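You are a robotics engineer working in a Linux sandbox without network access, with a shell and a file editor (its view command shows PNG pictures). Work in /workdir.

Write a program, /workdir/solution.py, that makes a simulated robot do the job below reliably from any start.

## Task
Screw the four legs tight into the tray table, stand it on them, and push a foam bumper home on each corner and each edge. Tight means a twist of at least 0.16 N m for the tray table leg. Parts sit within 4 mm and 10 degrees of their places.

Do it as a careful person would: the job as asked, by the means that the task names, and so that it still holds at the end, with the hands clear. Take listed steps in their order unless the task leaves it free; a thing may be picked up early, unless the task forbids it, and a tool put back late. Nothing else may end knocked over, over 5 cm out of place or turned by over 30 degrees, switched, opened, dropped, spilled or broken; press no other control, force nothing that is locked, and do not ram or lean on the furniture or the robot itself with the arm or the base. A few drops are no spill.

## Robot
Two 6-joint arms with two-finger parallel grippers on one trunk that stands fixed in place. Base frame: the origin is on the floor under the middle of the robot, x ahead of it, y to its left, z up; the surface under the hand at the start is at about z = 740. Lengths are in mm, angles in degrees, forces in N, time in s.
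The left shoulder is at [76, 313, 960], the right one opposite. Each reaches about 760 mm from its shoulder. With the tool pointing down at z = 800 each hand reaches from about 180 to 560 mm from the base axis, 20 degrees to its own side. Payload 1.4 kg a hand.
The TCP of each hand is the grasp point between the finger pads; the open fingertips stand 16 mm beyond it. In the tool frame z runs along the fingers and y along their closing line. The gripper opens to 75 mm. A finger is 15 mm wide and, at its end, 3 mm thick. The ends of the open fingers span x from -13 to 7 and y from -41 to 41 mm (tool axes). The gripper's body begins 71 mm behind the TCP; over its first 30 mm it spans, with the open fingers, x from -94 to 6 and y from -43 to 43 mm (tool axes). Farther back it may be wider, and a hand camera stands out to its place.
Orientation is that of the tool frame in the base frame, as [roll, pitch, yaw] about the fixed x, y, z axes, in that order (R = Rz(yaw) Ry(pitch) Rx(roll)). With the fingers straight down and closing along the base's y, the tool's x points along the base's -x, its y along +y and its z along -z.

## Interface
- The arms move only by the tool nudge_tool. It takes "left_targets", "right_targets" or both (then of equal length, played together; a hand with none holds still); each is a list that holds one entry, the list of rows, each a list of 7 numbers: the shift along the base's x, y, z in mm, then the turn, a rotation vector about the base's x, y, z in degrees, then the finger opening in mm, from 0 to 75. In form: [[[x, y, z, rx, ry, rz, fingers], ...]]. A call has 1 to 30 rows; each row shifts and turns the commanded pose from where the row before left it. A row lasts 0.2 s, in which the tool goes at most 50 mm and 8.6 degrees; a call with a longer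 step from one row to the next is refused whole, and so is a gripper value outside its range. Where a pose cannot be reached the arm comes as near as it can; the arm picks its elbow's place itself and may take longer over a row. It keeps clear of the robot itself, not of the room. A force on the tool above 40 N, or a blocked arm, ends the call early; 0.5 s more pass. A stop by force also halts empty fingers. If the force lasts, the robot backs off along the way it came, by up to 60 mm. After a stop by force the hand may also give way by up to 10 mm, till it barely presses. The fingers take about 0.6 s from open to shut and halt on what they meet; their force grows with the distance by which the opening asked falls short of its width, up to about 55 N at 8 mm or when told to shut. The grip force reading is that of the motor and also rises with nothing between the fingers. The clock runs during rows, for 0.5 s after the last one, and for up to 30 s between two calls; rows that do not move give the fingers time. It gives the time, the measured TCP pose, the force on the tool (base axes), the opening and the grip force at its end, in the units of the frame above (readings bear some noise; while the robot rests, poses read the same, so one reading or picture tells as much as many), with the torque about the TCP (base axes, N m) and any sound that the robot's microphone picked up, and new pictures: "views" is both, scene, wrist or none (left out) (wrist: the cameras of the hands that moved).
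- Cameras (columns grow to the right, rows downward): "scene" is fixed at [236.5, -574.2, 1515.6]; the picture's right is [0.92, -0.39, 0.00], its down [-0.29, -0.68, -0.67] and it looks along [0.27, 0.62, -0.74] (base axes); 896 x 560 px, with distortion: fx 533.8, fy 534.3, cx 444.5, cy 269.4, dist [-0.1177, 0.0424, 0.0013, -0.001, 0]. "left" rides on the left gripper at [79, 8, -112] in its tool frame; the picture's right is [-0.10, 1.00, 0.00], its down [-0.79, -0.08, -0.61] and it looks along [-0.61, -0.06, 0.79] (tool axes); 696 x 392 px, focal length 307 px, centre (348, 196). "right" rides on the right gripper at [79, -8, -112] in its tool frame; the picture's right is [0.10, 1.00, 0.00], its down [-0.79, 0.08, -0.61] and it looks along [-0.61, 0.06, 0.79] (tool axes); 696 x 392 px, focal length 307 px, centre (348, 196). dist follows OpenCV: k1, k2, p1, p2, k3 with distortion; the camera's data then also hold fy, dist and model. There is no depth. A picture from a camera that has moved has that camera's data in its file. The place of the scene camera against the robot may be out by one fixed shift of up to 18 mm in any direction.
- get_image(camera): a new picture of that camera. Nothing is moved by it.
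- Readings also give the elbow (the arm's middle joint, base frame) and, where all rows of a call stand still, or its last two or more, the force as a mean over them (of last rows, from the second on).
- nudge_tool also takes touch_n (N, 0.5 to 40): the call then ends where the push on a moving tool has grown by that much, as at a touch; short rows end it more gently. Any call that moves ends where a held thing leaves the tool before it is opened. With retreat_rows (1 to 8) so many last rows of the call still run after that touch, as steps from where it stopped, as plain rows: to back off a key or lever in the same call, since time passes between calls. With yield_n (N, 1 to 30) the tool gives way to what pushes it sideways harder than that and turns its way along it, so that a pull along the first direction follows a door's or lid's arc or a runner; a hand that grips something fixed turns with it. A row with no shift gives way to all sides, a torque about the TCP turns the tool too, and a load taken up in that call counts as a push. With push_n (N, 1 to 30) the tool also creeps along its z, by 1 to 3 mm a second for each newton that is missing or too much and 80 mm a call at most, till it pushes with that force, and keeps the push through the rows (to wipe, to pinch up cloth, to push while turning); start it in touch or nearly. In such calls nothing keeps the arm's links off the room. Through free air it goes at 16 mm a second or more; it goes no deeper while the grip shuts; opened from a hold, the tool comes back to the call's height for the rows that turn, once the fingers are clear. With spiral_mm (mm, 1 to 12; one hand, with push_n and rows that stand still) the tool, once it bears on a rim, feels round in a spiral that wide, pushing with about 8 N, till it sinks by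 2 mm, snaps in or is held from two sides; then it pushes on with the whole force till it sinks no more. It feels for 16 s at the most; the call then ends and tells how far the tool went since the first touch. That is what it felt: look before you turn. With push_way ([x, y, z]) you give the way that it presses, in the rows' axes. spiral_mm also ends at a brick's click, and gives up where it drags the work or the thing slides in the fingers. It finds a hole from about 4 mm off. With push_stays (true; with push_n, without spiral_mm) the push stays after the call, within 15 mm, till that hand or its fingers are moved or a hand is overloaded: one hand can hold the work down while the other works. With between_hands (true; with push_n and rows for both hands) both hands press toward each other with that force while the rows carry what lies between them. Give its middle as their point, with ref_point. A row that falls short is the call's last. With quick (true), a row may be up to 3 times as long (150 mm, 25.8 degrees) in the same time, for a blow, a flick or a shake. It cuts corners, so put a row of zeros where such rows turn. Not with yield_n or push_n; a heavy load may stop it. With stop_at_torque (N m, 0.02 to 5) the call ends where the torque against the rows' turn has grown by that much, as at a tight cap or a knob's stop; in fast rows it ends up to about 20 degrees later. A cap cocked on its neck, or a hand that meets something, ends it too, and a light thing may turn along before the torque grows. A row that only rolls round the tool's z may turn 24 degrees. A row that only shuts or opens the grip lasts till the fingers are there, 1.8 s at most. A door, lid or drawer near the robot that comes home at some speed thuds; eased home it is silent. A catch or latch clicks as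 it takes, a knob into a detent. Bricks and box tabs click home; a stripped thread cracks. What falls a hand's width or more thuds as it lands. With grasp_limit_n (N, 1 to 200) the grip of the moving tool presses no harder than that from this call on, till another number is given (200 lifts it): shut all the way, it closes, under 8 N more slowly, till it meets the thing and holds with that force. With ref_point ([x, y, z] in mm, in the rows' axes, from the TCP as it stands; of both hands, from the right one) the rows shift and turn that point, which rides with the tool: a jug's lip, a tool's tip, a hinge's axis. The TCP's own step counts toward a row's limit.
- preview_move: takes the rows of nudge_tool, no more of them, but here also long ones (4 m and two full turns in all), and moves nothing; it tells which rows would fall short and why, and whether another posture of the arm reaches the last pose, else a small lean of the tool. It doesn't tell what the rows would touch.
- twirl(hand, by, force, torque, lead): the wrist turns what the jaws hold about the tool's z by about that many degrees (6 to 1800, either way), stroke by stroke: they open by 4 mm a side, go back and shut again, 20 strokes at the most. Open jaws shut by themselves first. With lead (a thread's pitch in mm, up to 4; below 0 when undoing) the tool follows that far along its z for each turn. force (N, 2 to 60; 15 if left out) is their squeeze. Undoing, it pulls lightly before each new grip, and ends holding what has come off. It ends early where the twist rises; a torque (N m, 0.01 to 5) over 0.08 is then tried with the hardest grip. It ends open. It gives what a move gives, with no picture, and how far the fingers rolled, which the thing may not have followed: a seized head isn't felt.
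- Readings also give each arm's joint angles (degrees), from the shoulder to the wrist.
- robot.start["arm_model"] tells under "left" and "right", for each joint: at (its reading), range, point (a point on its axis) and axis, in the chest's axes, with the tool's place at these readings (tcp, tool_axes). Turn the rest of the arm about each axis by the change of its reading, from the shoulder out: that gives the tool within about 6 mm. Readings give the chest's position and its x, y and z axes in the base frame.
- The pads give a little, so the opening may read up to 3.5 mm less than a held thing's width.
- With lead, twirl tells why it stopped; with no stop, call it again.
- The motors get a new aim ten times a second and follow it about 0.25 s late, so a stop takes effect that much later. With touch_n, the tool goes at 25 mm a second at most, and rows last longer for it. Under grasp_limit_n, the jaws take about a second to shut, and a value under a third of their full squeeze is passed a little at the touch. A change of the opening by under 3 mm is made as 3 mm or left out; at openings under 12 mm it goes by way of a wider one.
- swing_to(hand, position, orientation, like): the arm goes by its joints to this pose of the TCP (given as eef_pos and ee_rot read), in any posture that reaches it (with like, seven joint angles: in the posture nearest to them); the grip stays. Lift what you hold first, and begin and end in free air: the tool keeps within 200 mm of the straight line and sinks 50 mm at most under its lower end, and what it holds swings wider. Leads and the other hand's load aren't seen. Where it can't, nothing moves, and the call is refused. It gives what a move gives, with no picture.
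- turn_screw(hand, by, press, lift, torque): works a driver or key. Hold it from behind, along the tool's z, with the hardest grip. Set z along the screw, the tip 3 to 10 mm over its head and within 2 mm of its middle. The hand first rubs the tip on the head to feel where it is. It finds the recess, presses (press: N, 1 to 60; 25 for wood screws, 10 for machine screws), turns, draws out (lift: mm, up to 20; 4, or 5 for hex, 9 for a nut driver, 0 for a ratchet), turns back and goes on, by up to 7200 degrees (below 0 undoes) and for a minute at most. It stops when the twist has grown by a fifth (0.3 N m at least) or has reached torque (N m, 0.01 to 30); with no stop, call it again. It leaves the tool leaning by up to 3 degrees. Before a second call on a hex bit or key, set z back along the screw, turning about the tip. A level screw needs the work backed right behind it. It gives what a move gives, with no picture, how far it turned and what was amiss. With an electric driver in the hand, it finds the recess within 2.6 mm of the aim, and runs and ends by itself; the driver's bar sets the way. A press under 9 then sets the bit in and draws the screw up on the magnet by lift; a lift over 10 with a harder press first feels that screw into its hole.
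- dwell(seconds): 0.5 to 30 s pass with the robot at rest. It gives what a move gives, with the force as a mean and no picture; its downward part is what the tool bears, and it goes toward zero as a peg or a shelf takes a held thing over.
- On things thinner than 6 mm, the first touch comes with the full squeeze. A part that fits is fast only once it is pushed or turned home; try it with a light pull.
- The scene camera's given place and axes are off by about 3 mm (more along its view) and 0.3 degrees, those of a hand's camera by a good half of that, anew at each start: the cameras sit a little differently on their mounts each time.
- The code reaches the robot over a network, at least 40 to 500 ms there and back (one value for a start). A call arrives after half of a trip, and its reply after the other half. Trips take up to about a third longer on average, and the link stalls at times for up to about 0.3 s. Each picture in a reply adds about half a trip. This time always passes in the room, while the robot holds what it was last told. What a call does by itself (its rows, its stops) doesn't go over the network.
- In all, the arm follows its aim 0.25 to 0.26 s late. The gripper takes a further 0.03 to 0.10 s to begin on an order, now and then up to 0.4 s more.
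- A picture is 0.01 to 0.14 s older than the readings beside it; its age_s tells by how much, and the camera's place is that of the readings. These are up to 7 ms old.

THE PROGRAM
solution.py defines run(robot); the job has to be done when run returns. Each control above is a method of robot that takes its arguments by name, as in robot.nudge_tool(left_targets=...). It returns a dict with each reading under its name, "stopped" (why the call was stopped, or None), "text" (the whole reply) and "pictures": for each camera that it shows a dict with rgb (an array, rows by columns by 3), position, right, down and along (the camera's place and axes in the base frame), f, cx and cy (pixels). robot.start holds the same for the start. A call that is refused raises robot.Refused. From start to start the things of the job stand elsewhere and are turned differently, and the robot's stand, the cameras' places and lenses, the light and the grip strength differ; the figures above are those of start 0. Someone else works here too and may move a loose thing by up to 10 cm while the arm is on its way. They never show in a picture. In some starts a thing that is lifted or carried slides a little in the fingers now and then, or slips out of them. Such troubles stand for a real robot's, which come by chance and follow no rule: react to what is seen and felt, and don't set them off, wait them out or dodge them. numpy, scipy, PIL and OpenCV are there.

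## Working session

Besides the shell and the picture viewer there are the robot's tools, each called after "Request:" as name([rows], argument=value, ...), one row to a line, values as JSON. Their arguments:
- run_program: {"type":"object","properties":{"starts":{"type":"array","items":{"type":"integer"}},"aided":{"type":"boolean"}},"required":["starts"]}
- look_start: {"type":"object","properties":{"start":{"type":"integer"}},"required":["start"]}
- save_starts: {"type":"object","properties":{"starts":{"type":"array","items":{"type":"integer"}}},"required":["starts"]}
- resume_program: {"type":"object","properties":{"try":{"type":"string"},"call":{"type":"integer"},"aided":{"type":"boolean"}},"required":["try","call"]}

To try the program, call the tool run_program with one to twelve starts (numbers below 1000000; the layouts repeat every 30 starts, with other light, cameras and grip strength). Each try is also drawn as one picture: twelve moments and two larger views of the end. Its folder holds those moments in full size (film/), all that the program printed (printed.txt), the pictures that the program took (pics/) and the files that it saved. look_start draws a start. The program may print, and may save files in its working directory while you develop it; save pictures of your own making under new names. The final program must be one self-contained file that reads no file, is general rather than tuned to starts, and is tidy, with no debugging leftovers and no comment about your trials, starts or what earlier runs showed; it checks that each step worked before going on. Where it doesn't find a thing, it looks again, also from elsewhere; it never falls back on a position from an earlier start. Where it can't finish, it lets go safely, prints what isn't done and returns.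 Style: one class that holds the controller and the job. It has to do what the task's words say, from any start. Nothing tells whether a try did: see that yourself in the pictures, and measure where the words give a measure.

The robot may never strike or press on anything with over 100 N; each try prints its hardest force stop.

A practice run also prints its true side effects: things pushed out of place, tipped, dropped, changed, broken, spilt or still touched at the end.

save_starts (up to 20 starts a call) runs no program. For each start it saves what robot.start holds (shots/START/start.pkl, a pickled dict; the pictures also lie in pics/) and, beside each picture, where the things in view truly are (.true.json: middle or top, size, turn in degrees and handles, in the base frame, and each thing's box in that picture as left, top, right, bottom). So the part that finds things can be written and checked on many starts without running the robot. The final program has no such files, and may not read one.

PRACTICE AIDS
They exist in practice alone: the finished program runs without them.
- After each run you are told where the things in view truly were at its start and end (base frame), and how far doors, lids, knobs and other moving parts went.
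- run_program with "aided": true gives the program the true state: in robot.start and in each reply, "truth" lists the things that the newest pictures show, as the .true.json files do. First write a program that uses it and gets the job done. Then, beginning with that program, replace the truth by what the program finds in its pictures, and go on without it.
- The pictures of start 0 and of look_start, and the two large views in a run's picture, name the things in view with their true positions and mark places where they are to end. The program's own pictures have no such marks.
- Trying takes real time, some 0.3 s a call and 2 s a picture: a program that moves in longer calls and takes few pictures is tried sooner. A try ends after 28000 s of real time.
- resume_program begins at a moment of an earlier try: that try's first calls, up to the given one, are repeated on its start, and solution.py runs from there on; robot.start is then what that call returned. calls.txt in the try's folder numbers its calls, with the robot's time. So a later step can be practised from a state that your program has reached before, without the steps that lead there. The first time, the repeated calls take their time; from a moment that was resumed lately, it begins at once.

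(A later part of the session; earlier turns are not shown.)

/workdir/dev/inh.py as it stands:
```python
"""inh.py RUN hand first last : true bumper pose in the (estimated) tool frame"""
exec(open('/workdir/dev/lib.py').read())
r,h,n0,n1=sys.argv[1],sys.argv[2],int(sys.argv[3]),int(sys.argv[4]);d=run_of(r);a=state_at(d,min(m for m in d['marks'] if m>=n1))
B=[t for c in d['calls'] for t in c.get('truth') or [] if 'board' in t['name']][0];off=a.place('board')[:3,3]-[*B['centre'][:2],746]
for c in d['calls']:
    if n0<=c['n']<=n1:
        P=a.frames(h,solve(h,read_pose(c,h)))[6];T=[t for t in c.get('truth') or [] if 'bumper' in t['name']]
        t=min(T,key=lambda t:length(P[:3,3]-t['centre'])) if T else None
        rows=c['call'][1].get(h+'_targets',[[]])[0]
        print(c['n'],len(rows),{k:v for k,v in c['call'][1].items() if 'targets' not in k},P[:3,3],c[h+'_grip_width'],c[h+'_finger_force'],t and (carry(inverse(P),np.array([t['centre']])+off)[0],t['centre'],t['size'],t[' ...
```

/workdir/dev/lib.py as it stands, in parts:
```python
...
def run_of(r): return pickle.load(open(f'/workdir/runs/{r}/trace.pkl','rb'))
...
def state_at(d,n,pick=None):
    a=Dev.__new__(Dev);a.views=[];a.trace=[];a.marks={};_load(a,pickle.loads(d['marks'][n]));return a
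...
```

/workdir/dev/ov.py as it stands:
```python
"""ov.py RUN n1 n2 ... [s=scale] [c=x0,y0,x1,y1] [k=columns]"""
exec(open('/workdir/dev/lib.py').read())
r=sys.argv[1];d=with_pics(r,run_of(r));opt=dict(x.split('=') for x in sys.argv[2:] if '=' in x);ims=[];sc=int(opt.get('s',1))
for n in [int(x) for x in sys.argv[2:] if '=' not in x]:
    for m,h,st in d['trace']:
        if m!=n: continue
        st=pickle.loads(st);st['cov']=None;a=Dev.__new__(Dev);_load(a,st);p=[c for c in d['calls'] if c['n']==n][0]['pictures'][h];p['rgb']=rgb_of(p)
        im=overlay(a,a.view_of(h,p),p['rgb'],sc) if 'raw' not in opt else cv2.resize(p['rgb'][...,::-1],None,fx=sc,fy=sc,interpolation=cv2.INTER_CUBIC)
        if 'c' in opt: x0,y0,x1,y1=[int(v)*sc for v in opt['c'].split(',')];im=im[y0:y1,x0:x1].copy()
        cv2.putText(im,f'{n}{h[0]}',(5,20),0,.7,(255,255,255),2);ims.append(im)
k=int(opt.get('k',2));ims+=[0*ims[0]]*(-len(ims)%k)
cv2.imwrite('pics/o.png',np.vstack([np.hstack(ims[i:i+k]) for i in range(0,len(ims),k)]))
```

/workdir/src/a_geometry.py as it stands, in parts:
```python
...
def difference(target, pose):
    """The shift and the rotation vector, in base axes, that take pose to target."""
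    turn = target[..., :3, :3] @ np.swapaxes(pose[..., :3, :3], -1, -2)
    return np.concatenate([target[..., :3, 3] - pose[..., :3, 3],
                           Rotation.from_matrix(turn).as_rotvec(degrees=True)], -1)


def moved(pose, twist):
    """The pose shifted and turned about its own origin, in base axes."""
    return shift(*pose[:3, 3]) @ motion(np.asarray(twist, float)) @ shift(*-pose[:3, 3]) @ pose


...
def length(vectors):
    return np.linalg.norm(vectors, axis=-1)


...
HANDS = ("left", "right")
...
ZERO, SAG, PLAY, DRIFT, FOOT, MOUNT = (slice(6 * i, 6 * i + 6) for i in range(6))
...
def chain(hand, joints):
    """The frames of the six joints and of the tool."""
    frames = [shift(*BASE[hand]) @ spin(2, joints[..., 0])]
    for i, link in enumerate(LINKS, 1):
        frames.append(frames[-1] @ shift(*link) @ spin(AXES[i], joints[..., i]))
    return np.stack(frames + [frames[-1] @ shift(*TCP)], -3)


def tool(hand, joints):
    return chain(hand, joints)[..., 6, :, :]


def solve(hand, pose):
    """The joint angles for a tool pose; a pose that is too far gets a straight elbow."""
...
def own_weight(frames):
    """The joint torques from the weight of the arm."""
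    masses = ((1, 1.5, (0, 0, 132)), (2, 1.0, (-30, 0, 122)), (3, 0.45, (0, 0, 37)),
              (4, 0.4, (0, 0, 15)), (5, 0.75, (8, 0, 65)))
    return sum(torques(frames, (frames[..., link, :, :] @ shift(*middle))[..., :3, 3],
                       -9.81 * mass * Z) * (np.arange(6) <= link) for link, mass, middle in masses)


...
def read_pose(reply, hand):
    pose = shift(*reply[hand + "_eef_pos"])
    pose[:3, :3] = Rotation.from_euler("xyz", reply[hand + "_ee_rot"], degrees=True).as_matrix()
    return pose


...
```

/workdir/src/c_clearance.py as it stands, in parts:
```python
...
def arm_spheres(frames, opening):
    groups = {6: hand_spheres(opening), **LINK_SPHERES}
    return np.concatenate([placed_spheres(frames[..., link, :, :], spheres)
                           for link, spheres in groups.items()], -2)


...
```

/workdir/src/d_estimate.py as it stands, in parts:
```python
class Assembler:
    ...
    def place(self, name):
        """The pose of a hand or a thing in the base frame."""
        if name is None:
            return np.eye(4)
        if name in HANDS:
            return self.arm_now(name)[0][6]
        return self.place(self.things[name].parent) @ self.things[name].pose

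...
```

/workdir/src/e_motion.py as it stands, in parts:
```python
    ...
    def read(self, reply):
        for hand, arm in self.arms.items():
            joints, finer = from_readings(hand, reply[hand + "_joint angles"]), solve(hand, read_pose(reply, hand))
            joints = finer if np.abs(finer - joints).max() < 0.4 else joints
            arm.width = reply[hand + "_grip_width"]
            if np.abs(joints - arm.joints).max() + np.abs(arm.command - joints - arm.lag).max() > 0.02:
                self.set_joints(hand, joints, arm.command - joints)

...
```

```bash
cd /workdir; grep -v "MARK\|^ " runs/035_start22/log.txt | cut -c1-250 | head -150
```

```text
[247 0]   fitting 0 [ 506.7 -170.9] None
[247 0]   fitting 1 [502.5 159.1] corner bumper 1 left 3.7 at [37.6  4.  23.8] [-0.1  0.  -1. ] q [-20.3  35.5  71.8  59.4  -1.7 -20.1] hold [394.9  36.1 906. ] [40.  26.8 90.9 32.1 -4.2 39.3]
[249 816]   look left innov 0.4 0.07 try:147/0.54/0.33
[251 820]   settle left 0.14 calls 1
[252 822]   grip left 0 -> 24.8 12.0
[257 841] before left p [487.2 180.3 902.7] q [-19.3  42.4  61.9  65.3  -9.1 -18.2] lag [-0.4 -0.3 -2.4  0.7 -0.8 -0.5] F [2.4, -0.7, 0.1] [-0.04, 0.03, -0.03] w 28.4
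[258 842]   grip left 0 -> 29.2 34.0
[259 844]   look left innov 1.2 0.3 co1:217/0.99/0.98 co1(array([ 0.3,  0.2, -0.6]), 137.0, 84)
[259 844]    off [-18.3 -28.2  -2.6  -8.   -0.9   1.7] 29.2 ([512.0, 166.0, 881.0], 137.0, 84) ([391.0, -13.0, 876.0], -90.0, 180) tip 5.174739067491734
[260 850] entered left p [489.4 173.1 907.1] q [-18.   37.4  69.   57.9  -2.8 -16.9] lag [-1.2  1.3 -0.6  4.8  5.6  0.2] F [5.0, 2.8, 4.2] [0.11, 0.01, 0.18] w 29.2
[261 851]   look left innov 1.2 0.29 co1:259/0.94/0.93 co1(array([ 0.2, -0.6, -0.2]), 136.0, 87)
[261 851]    off [-23.7 -19.    3.1  -1.6   2.6   1.4] 29.2 ([517.0, 158.0, 887.0], 136.0, 87) ([391.0, -13.0, 876.0], -90.0, 180) tip 5.518223246693616
[262 854] before left p [490.6 183.9 913.7] q [-18.6  40.9  62.1  64.8  -8.4 -16.4] lag [-0.6  3.1 -3.8  2.  -0.8  0.6] F [-3.8, 1.4, -1.1] [-0.03, 0.01, 0.06] w 29.2
[263 855]   grip left 0 -> 29.2 33.6
[264 856]   look left innov 0.3 0.09 co1:260/0.96/0.95 co1(array([-0.1,  0.3, -1.4]), 135.0, 84)
[264 856]    off [-24.1 -30.1   8.8  -7.6   0.3   0.8] 29.2 ([517.0, 169.0, 893.0], 135.0, 84) ([391.0, -13.0, 876.0], -90.0, 180) tip 4.941717415365924
[265 862] entered left p [486.6 174.  907.4] q [-17.8  36.7  70.2  57.5  -1.8 -16.3] lag [-1.2  1.2 -0.2  4.1  5.3  0.3] F [6.8, 1.5, 5.3] [0.12, 0.06, 0.21] w 29.2
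[266 863]   look left innov 0.5 0.13 co1:249/0.92/0.89 co1(array([ 0.3,  0.5, -0.9]), 135.0, 89)
[266 863]    off [-19.9 -18.5   2.1  -0.9   1.6   0.9] 29.2 ([513.0, 157.0, 887.0], 135.0, 89) ([391.0, -14.0, 876.0], -90.0, 180) tip 5.607478180582461
[267 867] STOPPED stopped in row 14 (left hand): the arm was blocked (hand on something outside); the commanded pose is now the measured one
[269 869] FAILED push_home a move was stopped: stopped in row 14 (left hand): the arm was blocked (hand on something outside); the commanded pose is now the measured one
[269 869] FAILED fit_bumper a move was stopped: stopped in row 14 (left hand): the arm was blocked (hand on something outside); the commanded pose is now the measured one
[269 869] Traceback (most recent call last):
RuntimeError: a move was stopped: stopped in row 14 (left hand): the arm was blocked (hand on something outside); the commanded pose is now the measured one
```

```bash
cd /workdir; cat dev/bl.py; cat > dev/bk.py <<'E'
"""bk.py RUN call hand : cumulative command vs measured before/after"""
exec(open('/workdir/dev/lib.py').read())
def one(r,n):
    d=run_of(r);C={c['n']:c for c in d['calls']};c=C[n];p=C[n-1]
    print(r,n,c['stopped'],'dt',round(c['time']-p['time'],2),{k:v for k,v in c['call'][1].items() if 'targets' not in k})
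    for h in HANDS:
        rows=np.array(c['call'][1].get(h+'_targets',[[]])[0])
        if not len(rows): continue
        cum=np.cumsum(rows[:,:6],0)
        print(h,'moved',difference(read_pose(c,h),read_pose(p,h)),'F',c[h+'_ft_force'],c[h+'_ft_torque'],'w',c[h+'_grip_width'])
        print('  mm ',length(cum[:,:3]).round(0));print('  deg',length(cum[:,3:]).round(0));print('  peak',cum[np.argmax(length(cum[:,:3]))])
if len(sys.argv)>1: one(sys.argv[1],int(sys.argv[2]))
else:
    for f in sorted(glob.glob('runs/0[1-9]*/trace.pkl')):
        r=f.split('/')[1]
        try: d=run_of(r)
        except Exception: continue
        for c in d['calls'][1:]:
            if 'blocked' in (c.get('stopped') or ''): one(r,c['n'])
E
python3 dev/bk.py; python3 - <<'E'
import pickle
d=pickle.load(open('/workdir/runs/035_start22/trace.pkl','rb'))
print([c['text'] for c in d['calls'] if c['n']==267][0][:1500])
E
```

```text
"""bl.py RUN... : command-to-pose lag at the end of every loaded or stopped call"""
exec(open('/workdir/dev/lib.py').read())
import re
for r in sys.argv[1:]:
    d=run_of(r);cmd={}
    n0=min(d['marks']);st=pickle.loads(d['marks'][n0])
    for h in HANDS: cmd[h]=tool(h,st['arms'][h]['command'])
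    for c in d['calls']:
        name,k=c['call']
        if name=='swing_to':
            P=shift(*k['position']);P[:3,:3]=Rotation.from_euler('xyz',k['orientation'],degrees=True).as_matrix();cmd[k['hand']]=P;continue
        for h in HANDS:
            rows=k.get(h+'_targets',[[]])[0]
            if not rows: continue
            m=re.search(r'row (\d+)',c['stopped'] or '');lim=int(m.group(1)) if m else len(rows)
            hist=[]
            for row in rows[:lim]: cmd[h]=moved(cmd[h],row[:6]);hist.append(cmd[h])
            P=read_pose(c,h);e=difference(cmd[h],P)
            if c['stopped'] or length(e[:3])>35:
                print(r,c['n'],h,'rows',lim,len(rows),'lag',e.round(0),'|',length(e[:3]).round(0),length(e[3:]).round(1),'q',(solve(h,cmd[h])-solve(h,P)).round(1),'F',c[h+'_ft_force'],'step',np.round(rows[lim-1][:6],1),'STOP' if c['stopped'] else '')
020_start22 243 stopped in row 13 (right hand): the arm was blocked; the commanded pose is now the measured one dt 4.3 {}
right moved [ 32.7 -23.8   0.7  -4.   -8.4  -0.3] F [-0.8, 0.1, -7.1] [0.04, 0.14, 0.0] w 11.9
  mm  [22. 26. 36. 41. 40. 44. 48. 52. 56. 58. 58. 57. 57.]
  deg [ 3.  4.  4.  5.  7.  9. 11. 13. 15. 17. 17. 16. 16.]
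  peak [ 45.1 -18.6  32.2  -0.7 -16.1  -3.5]
022_start22 242 stopped in row 7 (left hand): the arm was blocked (hand on something outside); the commanded pose is now the measured one dt 2.8 {}
left moved [ 3.   1.   3.4 -0.1 -0.1  0.1] F [-1.5, 0.8, 3.6] [0.01, 0.0, 0.03] w 0.0
  mm  [22. 30. 40. 49. 53. 53. 53.]
  deg [ 3.  5.  7.  9. 10. 10. 10.]
  peak [-45.1  -1.7 -27.1  -0.4  10.1  -0. ]
022_start22 255 stopped in row 6 (left hand): the arm was blocked (hand on something outside); the commanded pose is now the measured one dt 2.2 {}
left moved [ 0.5 -4.6  9.7  1.7 -0.7 -1.7] F [-0.5, 0.7, 4.3] [-0.01, 0.02, -0.03] w 0.0
  mm  [22. 21. 23. 24. 24. 24.]
  deg [3. 4. 6. 7. 7. 7.]
  peak [ 8.7 20.9  7.8  6.4 -1.6 -1.1]
023_start22 243 stopped in row 5 (left hand): the arm was blocked (hand on something outside); the commanded pose is now the measured one dt 2.4 {}
left moved [ 3.8  2.1  5.5  0.3 -1.1  0.5] F [-0.1, 0.0, 2.9] [-0.01, 0.03, 0.01] w 0.0
  mm  [23. 32. 37. 37. 37.]
  deg [4. 5. 6. 6. 6.]
  peak [-28.    3.6 -23.4   1.1   6.    0.8]
023_start22 251 stopped in row 1 (left hand): the arm was blocked (hand on something outside); the commanded pose is now the measured one dt 1.6 {}
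left moved [ 3.2 -0.5  5.9 -0.3 -1.   0.2] F [-1.0, 0.8, 1.9] [-0.01, 0.02, -0.04] w 0.0
  mm  [29.]
  deg [5.]
  peak [-25.7  -1.3 -12.8  -0.2   4.6  -0. ]
023_start22 259 stopped in row 9 (left hand): the arm was blocked (hand on something outside); the commanded pose is now the measured one dt 3.2 {}
left moved [-2.1  1.   7.3  0.  -0.2  0.2] F [0.7, -0.4, 2.0] [-0.02, 0.02, 0.02] w 0.0
  mm  [11. 11. 14. 14. 14. 14. 14. 14. 14.]
  deg [1. 1. 2. 2. 2. 2. 2. 2. 2.]
  peak [-13.   -0.6   4.7  -0.1   1.7  -0. ]
023_start22 264 stopped in row 18 (left hand): the arm was blocked (hand on something outside); the commanded pose is now the measured one dt 5.0 {}
left moved [-6.7 -0.3 -5.  -0.1  1.8 -0. ] F [-0.2, -0.1, 0.8] [-0.01, 0.04, 0.0] w 0.0
  mm  [ 13.  35.  48.  60.  73.  85.  98. 110. 122. 134. 146. 158. 170. 182. 191. 196. 195. 195.]
  deg [ 3.  6.  8. 11. 13. 15. 18. 20. 22. 25. 27. 29. 32. 34. 36. 37. 37. 37.]
  peak [-162.    -8.8 -109.2   -2.1   36.5   -0.2]
024_start22 245 stopped in row 16 (right hand): the arm was blocked; the commanded pose is now the measured one dt 5.0 {}
right moved [ 13.4 -22.2 -36.3  -1.2 -17.2  -0.8] F [-0.8, -1.7, 0.0] [0.36, 0.41, 0.05] w 11.9
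  mm  [ 8. 15. 19. 23. 27. 30. 30. 31. 32. 32. 33. 34. 33. 33. 32. 32.]
  deg [ 3.  5.  8. 10. 13. 15. 16. 18. 19. 21. 22. 24. 24. 24. 23. 23.]
  peak [ 25.8 -19.8   8.6   2.4 -22.9  -5.8]
032_start22 284 stopped in row 7 (left hand): the arm was blocked (hand on something outside); the commanded pose is now the measured one dt 2.8 {}
left moved [-3.5  0.2 -1.1 -0.1  0.9 -0. ] F [-1.0, 2.2, -4.8] [0.02, 0.08, -0.03] w 27.7
  mm  [ 3.  8. 14. 19. 22. 21. 21.]
  deg [1. 2. 3. 4. 5. 5. 5.]
  peak [ 14.  -15.2   6.1  -3.5  -3.5  -0.4]
033_start22 283 stopped in row 8 (left hand): the arm was blocked (hand on something outside); the commanded pose is now the measured one dt 3.0 {}
left moved [-3.8 -0.3  0.6 -0.1  1.  -0.1] F [-1.5, -0.1, -1.9] [-0.01, 0.05, -0.01] w 27.7
  mm  [16. 20. 26. 32. 34. 34. 34. 34.]
  deg [3. 5. 6. 8. 8. 8. 8. 8.]
  peak [ 18.1 -18.8  22.6  -5.6  -5.7  -2.1]
033_start22 286 stopped in row 19 (left hand): the arm was blocked; the commanded pose is now the measured one dt 5.4 {}
left moved [ 33.5 -28.3   6.8  -6.   -7.9  -1.3] F [-0.5, -0.5, -2.1] [-0.04, 0.1, -0.01] w 26.6
  mm  [ 15.  20.  32.  40.  48.  55.  63.  71.  79.  87.  94. 102. 110. 118. 124. 127. 127. 127. 127.]
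  deg [ 3.  5.  7.  9. 11. 13. 15. 17. 18. 20. 22. 24. 26. 27. 29. 29. 29. 29. 29.]
  peak [ 81.3 -93.4  29.4 -20.7 -20.6  -3.9]
035_start22 267 stopped in row 14 (left hand): the arm was blocked (hand on something outside); the commanded pose is now the measured one dt 4.2 {}
left moved [-1.8 -0.4  0.5 -0.2 -0.6  0.7] F [0.1, 2.4, -3.4] [0.04, 0.04, 0.03] w 29.2
  mm  [  9.  20.  34.  36.  13.  20.  38.  57.  76.  94. 109. 114. 122. 126. 125. 125. 125. 105.  83.  62.  42.  25.  24.  28.  28.  28.  28.  28.]
  deg [ 3.  5.  8.  9.  2.  2.  6. 10. 14. 18. 21. 21. 21. 22. 22. 22. 22. 18. 13.  8.  4.  4.  7.  9.  9.  9.  9.  9.]
  peak [-97.1 -77.   21.8 -12.4  16.9  -5.2]
right moved [ 2.9  1.   4.5  0.7 -0.9 -0.3] F [0.3, -2.6, 5.2] [-0.04, 0.05, 0.02] w 0.0
  mm  [10. 20. 41. 53. 27. 18. 12. 13. 21. 30. 35. 35. 35. 35. 35. 35. 35. 17. 14. 20. 30. 41. 52. 26.  9. 20. 29. 29.]
  deg [ 1.  4.  8. 11.  6.  4.  3.  4.  5.  7.  9.  9.  9.  9.  9.  9.  9.  5.  3.  4.  6.  8. 10.  5.  1.  3.  5.  5.]
  peak [-32.  -37.9 -17.4  -8.9   5.7   1.2]
time: 867.1
left_eef_pos: [487.8, 154.7, 914.9]
left_ee_rot: [-177.0, 16.0, 180.0]
left_ft_force: [0.1, 2.4, -3.4]
left_ft_torque: [0.04, 0.04, 0.03]
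left_grip_width: 29.2
left_finger_force: 33.9
left_joint angles: [17.8, 35.6, 0.0, 72.1, 56.2, 92.0, 17.1]
left_elbow: [224.9, 247.0, 1175.0]
left hand out of reach, approached as far as the arm can: row 13 (row 13: the arm would meet the other arm; short by 7.0 mm and 1.0 degrees)
right_eef_pos: [394.0, 31.6, 912.6]
right_ee_rot: [157.9, 21.0, 178.1]
right_ft_force: [0.3, -2.6, 5.2]
right_ft_torque: [-0.04, 0.05, 0.02]
right_grip_width: 0.0
right_finger_force: 29.6
right_joint angles: [40.3, 25.9, 0.0, 92.0, 32.2, 86.8, 38.9]
right_elbow: [162.8, -212.9, 1198.1]
left joints allow a turn about the tool's z of: [140.0, -100.0]
right joints allow a turn about the tool's z of: [80.0, -160.0]
chest position: [-0.0, -0.1, 960.2]
chest axes: [[1.0, -0.0001, 0.0], [0.0001, 1.0, 0.0], [0.0, 0.0, 1.0]]
stops so far: 1
stopped in row 14 (left hand): the arm was blocked (hand on something outside); the commanded pose is now the measured one
```

```bash
cd /workdir; python3 dev/inh.py 035_start22 left 249 266 | cut -c1-220; python3 dev/ov.py 035_start22 259 261 264 266 s=2 k=2 c=170,40,520,300; python3 - <<'E'
exec(open('/workdir/dev/lib.py').read())
np.set_printoptions(precision=2)
d=run_of('035_start22');a=state_at(d,max(d['marks']))
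for h in HANDS:
    arm=a.arms[h];print(h,arm.errors[MOUNT],np.sqrt(np.diag(a.cov))[arm.block][MOUNT],'bias',arm.bias,'fric',arm.friction)
print(a.place('tray')[:3,3],a.place('board')[:3,3])
for n in (251,252,253): print([c['text'] for c in d['calls'] if c['n']==n][0][:260].replace('\n',' '))
E
```

```text
249 1 {'views': 'wrist'} [328.9 280.8 835.2] 45.7 0.0 (array([-22.2,  -8.5,  75.9]), [321.0, 244.0, 762.0], [85.0, 33.0, 60.0], 45.0, 90, [746.0, 779.0])
250 8 {} [325.6 274.4 786.6] 45.7 0.0 (array([-20.1,  -6.3,  27.3]), [321.0, 244.0, 762.0], [85.0, 33.0, 60.0], 45.0, 90, [746.0, 779.0])
251 3 {} [324.6 274.2 785.2] 45.7 0.1 (array([-20.1,  -5.2,  25.8]), [321.0, 244.0, 762.0], [85.0, 33.0, 60.0], 45.0, 90, [746.0, 779.0])
252 1 {'grasp_limit_n': 20} [323.  273.8 783.6] 24.8 12.0 (array([-19.8,  -5.5,  24.2]), [319.0, 244.0, 762.0], [85.0, 33.0, 60.0], 46.0, 90, [746.0, 779.0])
253 7 {} [324.1 275.1 821.7] 17.6 16.2 (array([-22. ,  -4.8,  25.5]), [321.0, 243.0, 799.0], [85.0, 33.0, 60.0], 46.0, 90, [782.0, 816.0])
254 25 {} [518.8 207.2 944.7] 17.6 15.9 (array([-17.1, -10.3,  26.1]), [541.0, 190.0, 921.0], [85.0, 33.0, 60.0], 137.0, 90, [904.0, 938.0])
255 0 {'quick': True} [518.3 206.8 944.5] 17.6 16.6 (array([-17.7,  -9.9,  25.9]), [541.0, 190.0, 921.0], [85.0, 33.0, 60.0], 137.0, 90, [904.0, 938.0])
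256 0 {} [518.2 206.8 944.5] 17.6 16.4 (array([-16.8,  -9.9,  25.8]), [540.0, 190.0, 921.0], [85.0, 33.0, 60.0], 137.0, 90, [904.0, 938.0])
257 11 {} [486.9 180.  903.3] 28.4 27.0 (array([-20.4, -10.3,  24.7]), [512.0, 166.0, 880.0], [85.0, 33.0, 60.0], 137.0, 84, [857.0, 903.0])
258 1 {'grasp_limit_n': 35} [487.  179.6 904.3] 29.2 34.0 (array([-20.2,  -9.9,  24.8]), [512.0, 166.0, 881.0], [85.0, 33.0, 60.0], 137.0, 84, [858.0, 904.0])
259 1 {'views': 'wrist'} [486.9 179.6 904.4] 29.2 33.6 (array([-20.3,  -9.9,  24.9]), [512.0, 166.0, 881.0], [85.0, 33.0, 60.0], 137.0, 84, [858.0, 904.0])
260 24 {} [487.8 171.7 906.5] 29.2 33.7 (array([-24.7,  -6.9,  23.9]), [518.0, 158.0, 887.0], [85.0, 33.0, 60.0], 136.0, 87, [868.0, 906.0])
261 1 {'views': 'wrist'} [487.7 171.7 906.5] 29.2 33.4 (array([-23.8,  -6.9,  23.8]), [517.0, 158.0, 887.0], [85.0, 33.0, 60.0], 136.0, 87, [868.0, 906.0])
262 10 {} [490.3 183.2 912.7] 29.2 33.1 (array([-22. ,  -9.2,  22. ]), [517.0, 169.0, 893.0], [85.0, 33.0, 60.0], 135.0, 84, [871.0, 915.0])
263 1 {'grasp_limit_n': 35} [490.4 183.1 912.7] 29.2 33.6 (array([-21.9,  -9.2,  22.1]), [517.0, 169.0, 893.0], [85.0, 33.0, 60.0], 135.0, 84, [871.0, 915.0])
264 1 {'views': 'wrist'} [490.4 183.  912.7] 29.2 33.9 (array([-21.9,  -9.1,  22.1]), [517.0, 169.0, 893.0], [85.0, 33.0, 60.0], 135.0, 84, [871.0, 915.0])
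265 24 {} [484.6 172.  906.5] 29.2 33.6 (array([-23.2,  -7.7,  23.6]), [513.0, 157.0, 887.0], [85.0, 33.0, 60.0], 135.0, 89, [869.0, 904.0])
266 1 {'views': 'wrist'} [484.5 172.  906.5] 29.2 33.1 (array([-23.3,  -7.6,  23.6]), [513.0, 157.0, 887.0], [85.0, 33.0, 60.0], 135.0, 89, [869.0, 904.0])
left [ 1.86 -1.74  2.93 -0.1   0.05  0.09] [0.23 0.15 0.16 0.02 0.07 0.09] bias [-0.25  1.15 -1.7   0.51 -0.29  0.02] fric [0.3  1.22 0.74 0.65 0.54 0.45]
right [-1.43 -0.42  2.93  0.16  0.12  0.26] [0.38 0.21 0.26 0.03 0.11 0.14] bias [ 0.09 -0.56  0.41 -0.59  0.36 -0.14] fric [0.36 1.08 0.73 0.72 0.47 0.33]
[389.06  -5.15 885.37] [358.26  17.21 746.  ]
time: 820.1 left_eef_pos: [330.1, 258.7, 789.2] left_ee_rot: [175.2, 9.0, 88.7] left_ft_force: [-0.6, 0.2, 1.0] left_ft_torque: [0.04, 0.05, -0.04] left_grip_width: 45.7 left_finger_force: 0.1 left_joint angles: [12.8, 13.3, 0.0, 137.1, 23.0, 82.2, -77.6] left
time: 822.5 left_eef_pos: [328.4, 258.2, 787.5] left_ee_rot: [175.3, 9.0, 88.6] left_ft_force: [-1.3, 1.0, 0.3] left_mean force: [-0.07, 0.48, 2.2] left_ft_torque: [0.01, 0.0, -0.01] left_grip_width: 24.8 left_finger_force: 12.0 left_joint angles: [13.0, 13.4,
time: 825.0 left_eef_pos: [330.1, 259.9, 826.4] left_ee_rot: [174.8, 9.0, 88.7] left_ft_force: [-0.7, 0.5, -1.5] left_ft_torque: [0.02, -0.06, 0.0] left_grip_width: 17.6 left_finger_force: 16.2 left_joint angles: [12.6, 6.7, 0.0, 134.1, 32.3, 82.2, -77.8] left<stdin>:5: RuntimeWarning: invalid value encountered in sqrt
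```

View /workdir/pics/o.png

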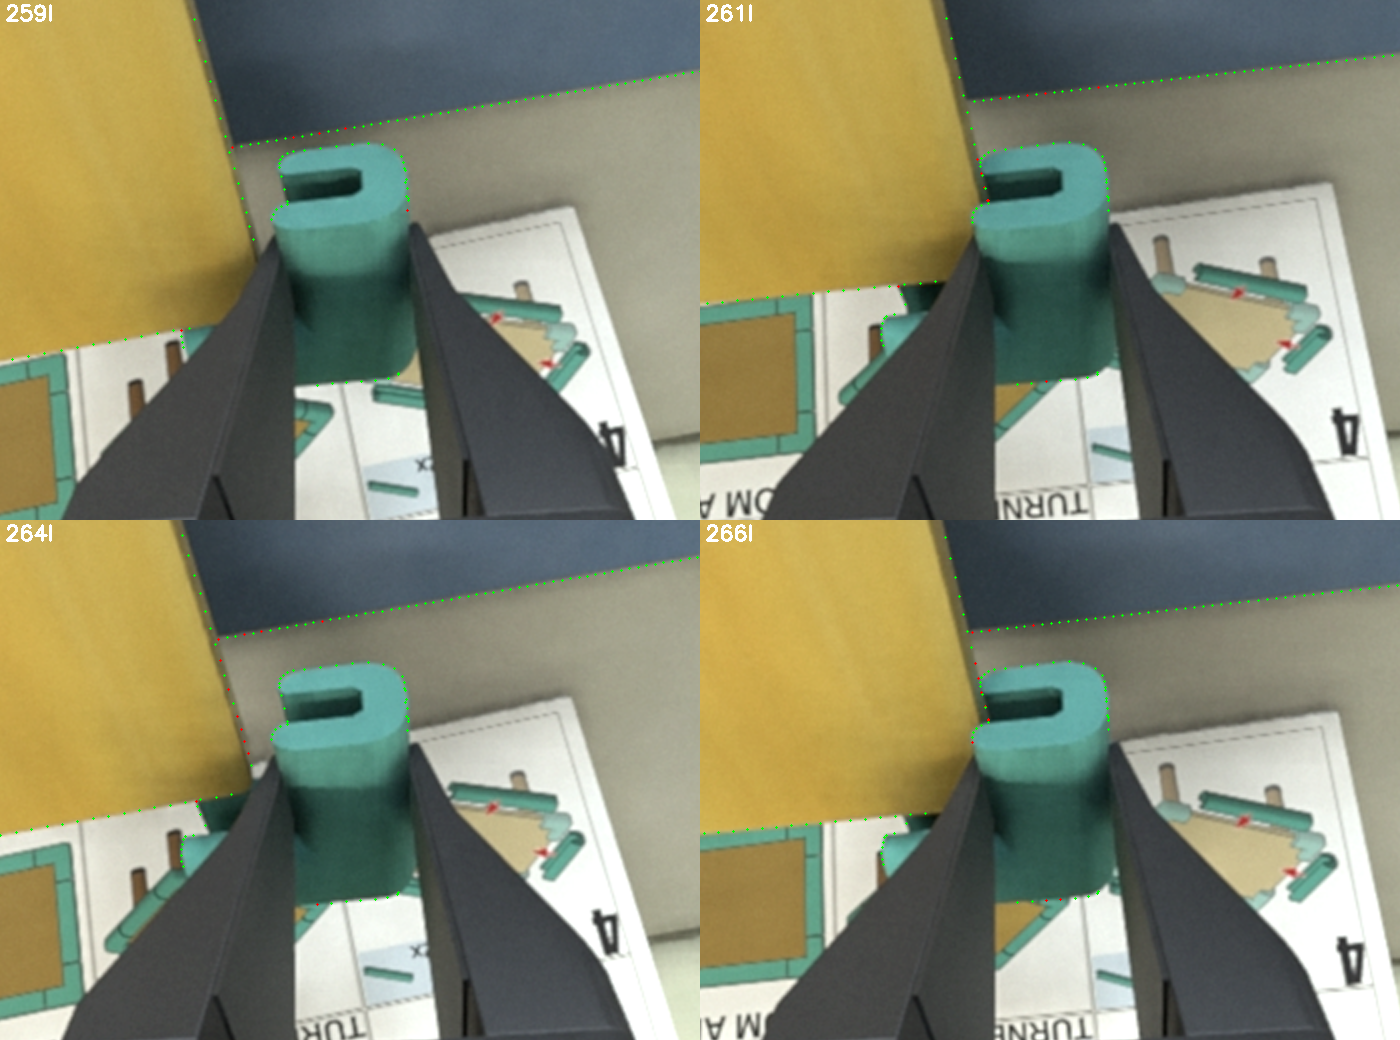

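```bash
cd /workdir; python3 - <<'E'
exec(open('/workdir/dev/lib.py').read())
np.set_printoptions(precision=2)
M=[]
for f in sorted(glob.glob('dev/sv/*.pkl')):
    st=pickle.load(open(f,'rb'))
    print(f[7:-4],*[(st['arms'][h]['errors'][MOUNT], round(st['arms'][h]['focal'],1)) for h in HANDS], np.sqrt(np.diag(st['cov'])[30:36]))
    M.append([st['arms'][h]['errors'][MOUNT] for h in HANDS])
print(np.mean(M,0),np.std(M,0))
for r in ('017_start22','019_start22','025_start22','035_start22'):
    d=run_of(r)
    for n in sorted(d['marks'])[::4]:
        a=state_at(d,n);print(r,n,*[a.arms[h].errors[MOUNT] for h in HANDS],np.diag(a.cov).min(),np.linalg.eigvalsh(a.cov).min())
E
cat start0/pics/000_left.json; ls start0 start0/pics
```

```text
{"position": [163.2, 489.8, 1113.8], "right": [0.0841, 0.9964, 0.0071], "down": [0.7843, -0.0706, 0.6163], "along": [0.6146, -0.0462, -0.7875], "f": 306.7, "cx": 348.0, "cy": 196.0, "age_s": 0.019}start0:
pics

start0/pics:
000_left.json
000_left.png
000_right.json
000_right.png
000_scene.json
000_scene.pngTraceback (most recent call last):
  File "<stdin>", line 6, in <module>
KeyError: 'focal'
```

```bash
cd /workdir; python3 - <<'E'
exec(open('/workdir/dev/lib.py').read())
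np.set_printoptions(precision=2)
M=[]
for f in sorted(glob.glob('dev/sv/*.pkl')):
    st=pickle.load(open(f,'rb'))
    print(f[7:-4],*[st['arms'][h]['errors'][MOUNT] for h in HANDS], np.sqrt(np.diag(st['cov'])[30:36]))
    M.append([st['arms'][h]['errors'][MOUNT] for h in HANDS])
print(np.mean(M,0),np.std(M,0))
for r in ('017_start22','019_start22','025_start22','035_start22'):
    d=run_of(r)
    for n in sorted(d['marks'])[::4]:
        a=state_at(d,n);print(r,n,*[a.arms[h].errors[MOUNT] for h in HANDS],np.diag(a.cov).min(),np.linalg.eigvalsh(a.cov).min())
print(a.arms['left'].lens,a.arms['right'].lens)
E
```

```text
sv0 [ 0.89 -2.05 -0.67 -0.05  0.   -0.08] [0.2  0.62 2.25 0.01 0.03 0.01] [0.47 0.35 0.48 0.04 0.12 0.15]
sv1 [ 2.29  1.58  1.74  0.11  0.06 -0.09] [-1.59  0.72  1.37 -0.09  0.03  0.14] [0.46 0.38 0.52 0.05 0.12 0.15]
sv12 [ 0.11 -0.23  2.21  0.2   0.01  0.02] [-0.38  0.16  2.88  0.16 -0.09 -0.05] [0.46 0.38 0.46 0.04 0.12 0.15]
sv14 [ 0.44 -1.27 -1.62  0.07  0.18  0.08] [ 0.09  1.    1.88 -0.12  0.09  0.06] [0.46 0.35 0.49 0.04 0.12 0.15]
sv16 [1.23 0.6  0.45 0.1  0.22 0.08] [-0.03  0.98  1.13  0.12  0.14  0.1 ] [0.51 0.49 0.79 0.07 0.13 0.15]
sv17 [ 0.87  0.85  0.85  0.17 -0.21 -0.22] [ 0.21 -1.91  1.3   0.19  0.01  0.02] [0.46 0.36 0.52 0.04 0.12 0.15]
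sv19 [-0.48  1.08  2.4   0.05  0.01  0.07] [ 1.92  1.54  0.42  0.12 -0.05 -0.21] [0.49 0.46 0.67 0.06 0.12 0.15]
sv22 [ 1.27 -0.91  1.91 -0.18  0.14  0.01] [-1.19  0.32  1.93  0.12  0.08  0.12] [0.47 0.4  0.58 0.05 0.12 0.15]
sv25 [-1.56  0.54 -0.77  0.14  0.13  0.21] [-1.33 -0.65 -0.97  0.03 -0.11  0.03] [0.46 0.37 0.45 0.04 0.12 0.15]
sv5 [ 0.56 -0.18  4.    0.07  0.04 -0.01] [-1.25  1.46  1.31  0.21 -0.11 -0.02] [0.44 0.35 0.5  0.05 0.12 0.15]
sv8 [-0.33  0.45  1.31  0.37 -0.1  -0.06] [-0.54  1.89  4.29  0.18  0.03  0.05] [0.44 0.33 0.49 0.05 0.12 0.15]
sv9 [ 2.9  -0.92  1.34 -0.26  0.12 -0.1 ] [ 0.09  1.18 -2.11  0.12 -0.17 -0.15] [0.49 0.43 0.62 0.05 0.13 0.15]
[[ 0.68 -0.04  1.1   0.07  0.05 -0.01]
 [-0.32  0.61  1.31  0.09 -0.01  0.01]] [[1.16 1.03 1.5  0.16 0.12 0.11]
 [0.93 1.   1.6  0.1  0.09 0.1 ]]
017_start22 141 [ 1.55 -1.51  2.61 -0.09  0.11 -0.  ] [-1.26  0.28  2.33  0.15  0.15  0.22] -5.728727060559405e-27 2.8705258416468913e-18
017_start22 163 [ 1.81 -1.72  2.66 -0.12  0.05  0.06] [-1.23  0.3   2.3   0.15  0.14  0.21] -6.310423286715252e-27 -3.755015199106581e-18
019_start22 211 [ 1.83 -1.67  2.72 -0.1   0.04  0.09] [-1.22  0.32  2.2   0.14  0.14  0.21] -6.812484470899162e-27 -1.2819962993687768e-16
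025_start22 235 [ 1.82 -1.63  2.8  -0.1   0.05  0.07] [-1.26  0.65  1.64  0.12  0.1   0.21] -7.12391900773427e-27 -4.112544418024269e-18
035_start22 247 [ 1.82 -1.75  2.9  -0.1   0.06  0.07] [-1.42 -0.34  2.76  0.16  0.12  0.26] -7.04490526422526e-25 -1.5514559006007032e-18
035_start22 269 [ 1.86 -1.74  2.93 -0.1   0.05  0.09] [-1.43 -0.42  2.93  0.16  0.12  0.26] -1.3419964468697314e-24 -3.0670515053153762e-18
[[  -0.1    -0.79   -0.61   78.63]
 [   1.     -0.08   -0.06    7.43]
 [   0.     -0.61    0.79 -112.81]
 [   0.      0.      0.      1.  ]] [[   0.1    -0.79   -0.61   78.36]
 [   1.      0.08    0.06   -7.48]
 [   0.     -0.61    0.79 -112.56]
 [   0.      0.      0.      1.  ]]
```

```bash
cd /workdir; python3 - <<'E'
exec(open('/workdir/dev/lib.py').read())
d=run_of('035_start22');a=state_at(d,266);c=[c for c in d['calls'] if c['n']==267][0]
cmd={h:tool(h,a.arms[h].command) for h in HANDS}
for i in range(16):
    S={}
    for h in HANDS:
        cmd[h]=moved(cmd[h],c['call'][1][h+'_targets'][0][i][:6]);q=solve(h,cmd[h]);S[h]=arm_spheres(chain(h,q),30 if h=='left' else 0)
    D=length(S['left'][:,None,:3]-S['right'][None,:,:3])-S['left'][:,None,3]-S['right'][None,:,3];i0,j0=np.unravel_index(D.argmin(),D.shape)
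    print(i+1,cmd['left'][:3,3],cmd['right'][:3,3],D.min().round(1),i0,j0,S['left'][i0],S['right'][j0])
import re
for f in sorted(glob.glob('runs/0[0-9]*/trace.pkl')):
    try: d=run_of(f.split('/')[1])
    except Exception: continue
    for c in d['calls']:
        for l in c.get('text','').split('\n'):
            if 'out of reach' in l: print(f,c['n'],l[:200])
E
```

```text
1 [471.8 143.  908.5] [345.3 -21.9 843.9] 106.3 14 36 [464.5 121.4 960.1  11. ] [408.4   0.5 943.7  17. ]
2 [481.3 148.5 912.4] [334.8 -34.  834.2] 114.3 46 56 [ 367.4  158.3 1013.8   30. ] [ 386.   -19.  1012.6   34. ]
3 [491.9 155.3 917.8] [321.6 -48.8 823.7] 120.7 46 56 [ 373.2  161.5 1013.9   30. ] [381.3 -22.3 998.   34. ]
4 [493.  155.5 920.9] [315.1 -56.2 817.4] 124.1 46 56 [ 373.5  162.1 1015.9   30. ] [378.8 -24.  989.4  34. ]
5 [468.9 137.2 919. ] [334.6 -38.4 822.5] 104.1 40 56 [ 459.9  118.7 1007.5   17. ] [ 386.2  -17.6 1000.1   34. ]
6 [453.2 125.5 918.4] [342.4 -31.5 823.7] 88.7 40 56 [ 449.1  110.3 1008.    17. ] [ 388.5  -15.5 1003.3   34. ]
7 [437.4 114.3 918.9] [350.3 -24.6 825.3] 74.3 40 56 [ 438.3  102.4 1009.    17. ] [ 390.8  -13.5 1006.6   34. ]
8 [421.4 103.7 920.2] [358.1 -17.8 827.3] 60.8 40 56 [ 427.6   94.8 1010.5   17. ] [ 393.   -11.5 1010.    34. ]
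9 [405.5  93.6 922.5] [365.9 -10.9 829.8] 48.6 40 56 [ 417.1   87.5 1012.5   17. ] [ 395.2   -9.6 1013.5   34. ]
10 [389.7  83.7 925.8] [373.5  -4.2 832.6] 35.5 2 39 [395.8  65.3 925.3   2. ] [391.9  11.2 930.3  17. ]
11 [378.5  75.6 928.4] [377.6  -0.7 834.3] 25.8 1 42 [369.3  56.3 921.3   1.6] [360.8  12.7 922.6  17. ]
12 [376.9  67.6 928.3] [377.5  -0.7 834.3] 17.7 1 42 [367.8  48.2 921.4   1.6] [360.8  12.6 922.6  17. ]
13 [370.7  62.6 928.8] [377.5  -0.7 834.3] 12.0 1 42 [361.4  43.2 922.1   1.6] [360.8  12.6 922.6  17. ]
14 [367.8  60.8 928.8] [377.5  -0.7 834.3] 9.8 0 42 [366.2  40.4 921.1   1.6] [360.8  12.6 922.6  17. ]
15 [368.   61.8 928.4] [377.5  -0.7 834.3] 10.8 0 42 [366.1  41.5 920.8   1.6] [360.8  12.6 922.6  17. ]
16 [368.1  61.9 928.4] [377.5  -0.7 834.3] 10.9 0 42 [366.2  41.6 920.8   1.6] [360.8  12.6 922.6  17. ]
runs/029_start22/trace.pkl 277 left hand out of reach, approached as far as the arm can: row 2 (row 2: the arm would meet the other arm; short by 4.0 mm and 1.0 degrees)
runs/035_start22/trace.pkl 267 left hand out of reach, approached as far as the arm can: row 13 (row 13: the arm would meet the other arm; short by 7.0 mm and 1.0 degrees)
```

```bash
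cd /workdir; cat > dev/lagfit.py <<'E'
exec(open('/workdir/dev/lib.py').read())
np.set_printoptions(precision=2)
def data(runs):
    out={h:[] for h in HANDS}
    for r in runs:
        d=run_of(r)
        for m,h,st in d['trace']:
            st=pickle.loads(st);arm=st['arms'][h]
            if np.abs(arm['load']).max()>0 or (arm['held'] and (arm['held']=='tray' or st['things'][arm['held']]['seat'] is not None)) or np.abs(arm['aim']-arm['joints']).max()>5: continue
            out[h].append(np.r_[arm['lag'],arm['way'],own_weight(chain(h,arm['joints'])),arm['aim']-arm['joints'],arm['joints']])
    return {h:np.array(v) for h,v in out.items()}
if __name__=='__main__':
  D=data(sys.argv[1:])
  for h in HANDS:
    X=D[h];print(h,len(X))
    for j in range(6):
        lag,way,w,miss=X[:,j],X[:,6+j],X[:,12+j],X[:,18+j]
        o=[]
        for A in (np.c_[0*w+1,way],np.c_[0*w+1,way,w],np.c_[0*w+1,way,w,way*np.abs(w)]):
            c=np.linalg.lstsq(A,lag,rcond=None)[0];o.append(f'{c} {np.std(lag-A@c):.2f}')
        print('  ',j,'miss',round(np.sqrt((miss**2).mean()),2),'w',w.min().round(1),w.max().round(1),*o,sep=' | ')
E
ls runs | grep -v _start22 | tail -3; python3 dev/lagfit.py $(cd runs; ls -d 01[0-9]_start22 02[0-9]_start22 03[0-5]_start22) 2>&1 | tail -16
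```

```text
007_start5
007_start8
007_start9
left 85
   | 0 | miss | 0.41 | w | 0.0 | 0.0 | [-0.05  0.27] 0.31 | [-0.05  0.27  0.  ] 0.31 | [-0.05  0.27  0.    0.  ] 0.31
   | 1 | miss | 0.57 | w | 2.4 | 13.0 | [0.34 1.23] 0.72 | [ 1.19  1.35 -0.11] 0.67 | [ 1.    0.4  -0.11  0.13] 0.59
   | 2 | miss | 0.79 | w | 3.4 | 6.0 | [-0.66  0.87] 0.94 | [-1.15  0.85  0.1 ] 0.94 | [-1.13  0.72  0.1   0.03] 0.94
   | 3 | miss | 1.03 | w | -1.0 | 1.4 | [-0.19  0.81] 1.16 | [-0.13  0.72 -0.56] 1.14 | [-0.13  0.43  0.73  1.82] 1.10
   | 4 | miss | 0.4 | w | -0.3 | 0.4 | [-0.24  0.49] 0.63 | [-0.29  0.39 -1.97] 0.57 | [-0.31  0.55 -2.63 -1.67] 0.56
   | 5 | miss | 0.37 | w | -0.0 | 0.0 | [0.13 0.43] 0.38 | [ 0.14  0.39 -8.62] 0.37 | [  0.14   0.4  -10.07  -2.64] 0.37
right 23
   | 0 | miss | 0.36 | w | 0.0 | 0.0 | [-0.06  0.31] 0.23 | [-0.06  0.31  0.  ] 0.23 | [-0.06  0.31  0.    0.  ] 0.23
   | 1 | miss | 0.41 | w | 2.1 | 11.6 | [-0.23  1.21] 0.22 | [-0.35  1.22  0.02] 0.22 | [-0.23  0.71  0.01  0.06] 0.16
   | 2 | miss | 0.46 | w | 5.0 | 6.2 | [0.03 1.01] 0.22 | [-0.59  1.01  0.11] 0.22 | [-1.14  1.72  0.21 -0.13] 0.22
   | 3 | miss | 0.39 | w | -0.2 | 1.2 | [-0.1   0.79] 0.24 | [ 0.03  0.8  -0.39] 0.19 | [ 0.03  0.78 -0.36  0.04] 0.19
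   | 4 | miss | 0.48 | w | -0.2 | 0.3 | [-0.03  0.55] 0.28 | [-0.03  0.55 -0.04] 0.28 | [-0.06  0.62 -0.34 -0.67] 0.28
   | 5 | miss | 0.38 | w | -0.0 | 0.0 | [-0.16  0.11] 0.25 | [-0.1   0.19  8.86] 0.18 | [-0.15  0.13 14.91  9.38] 0.17
```

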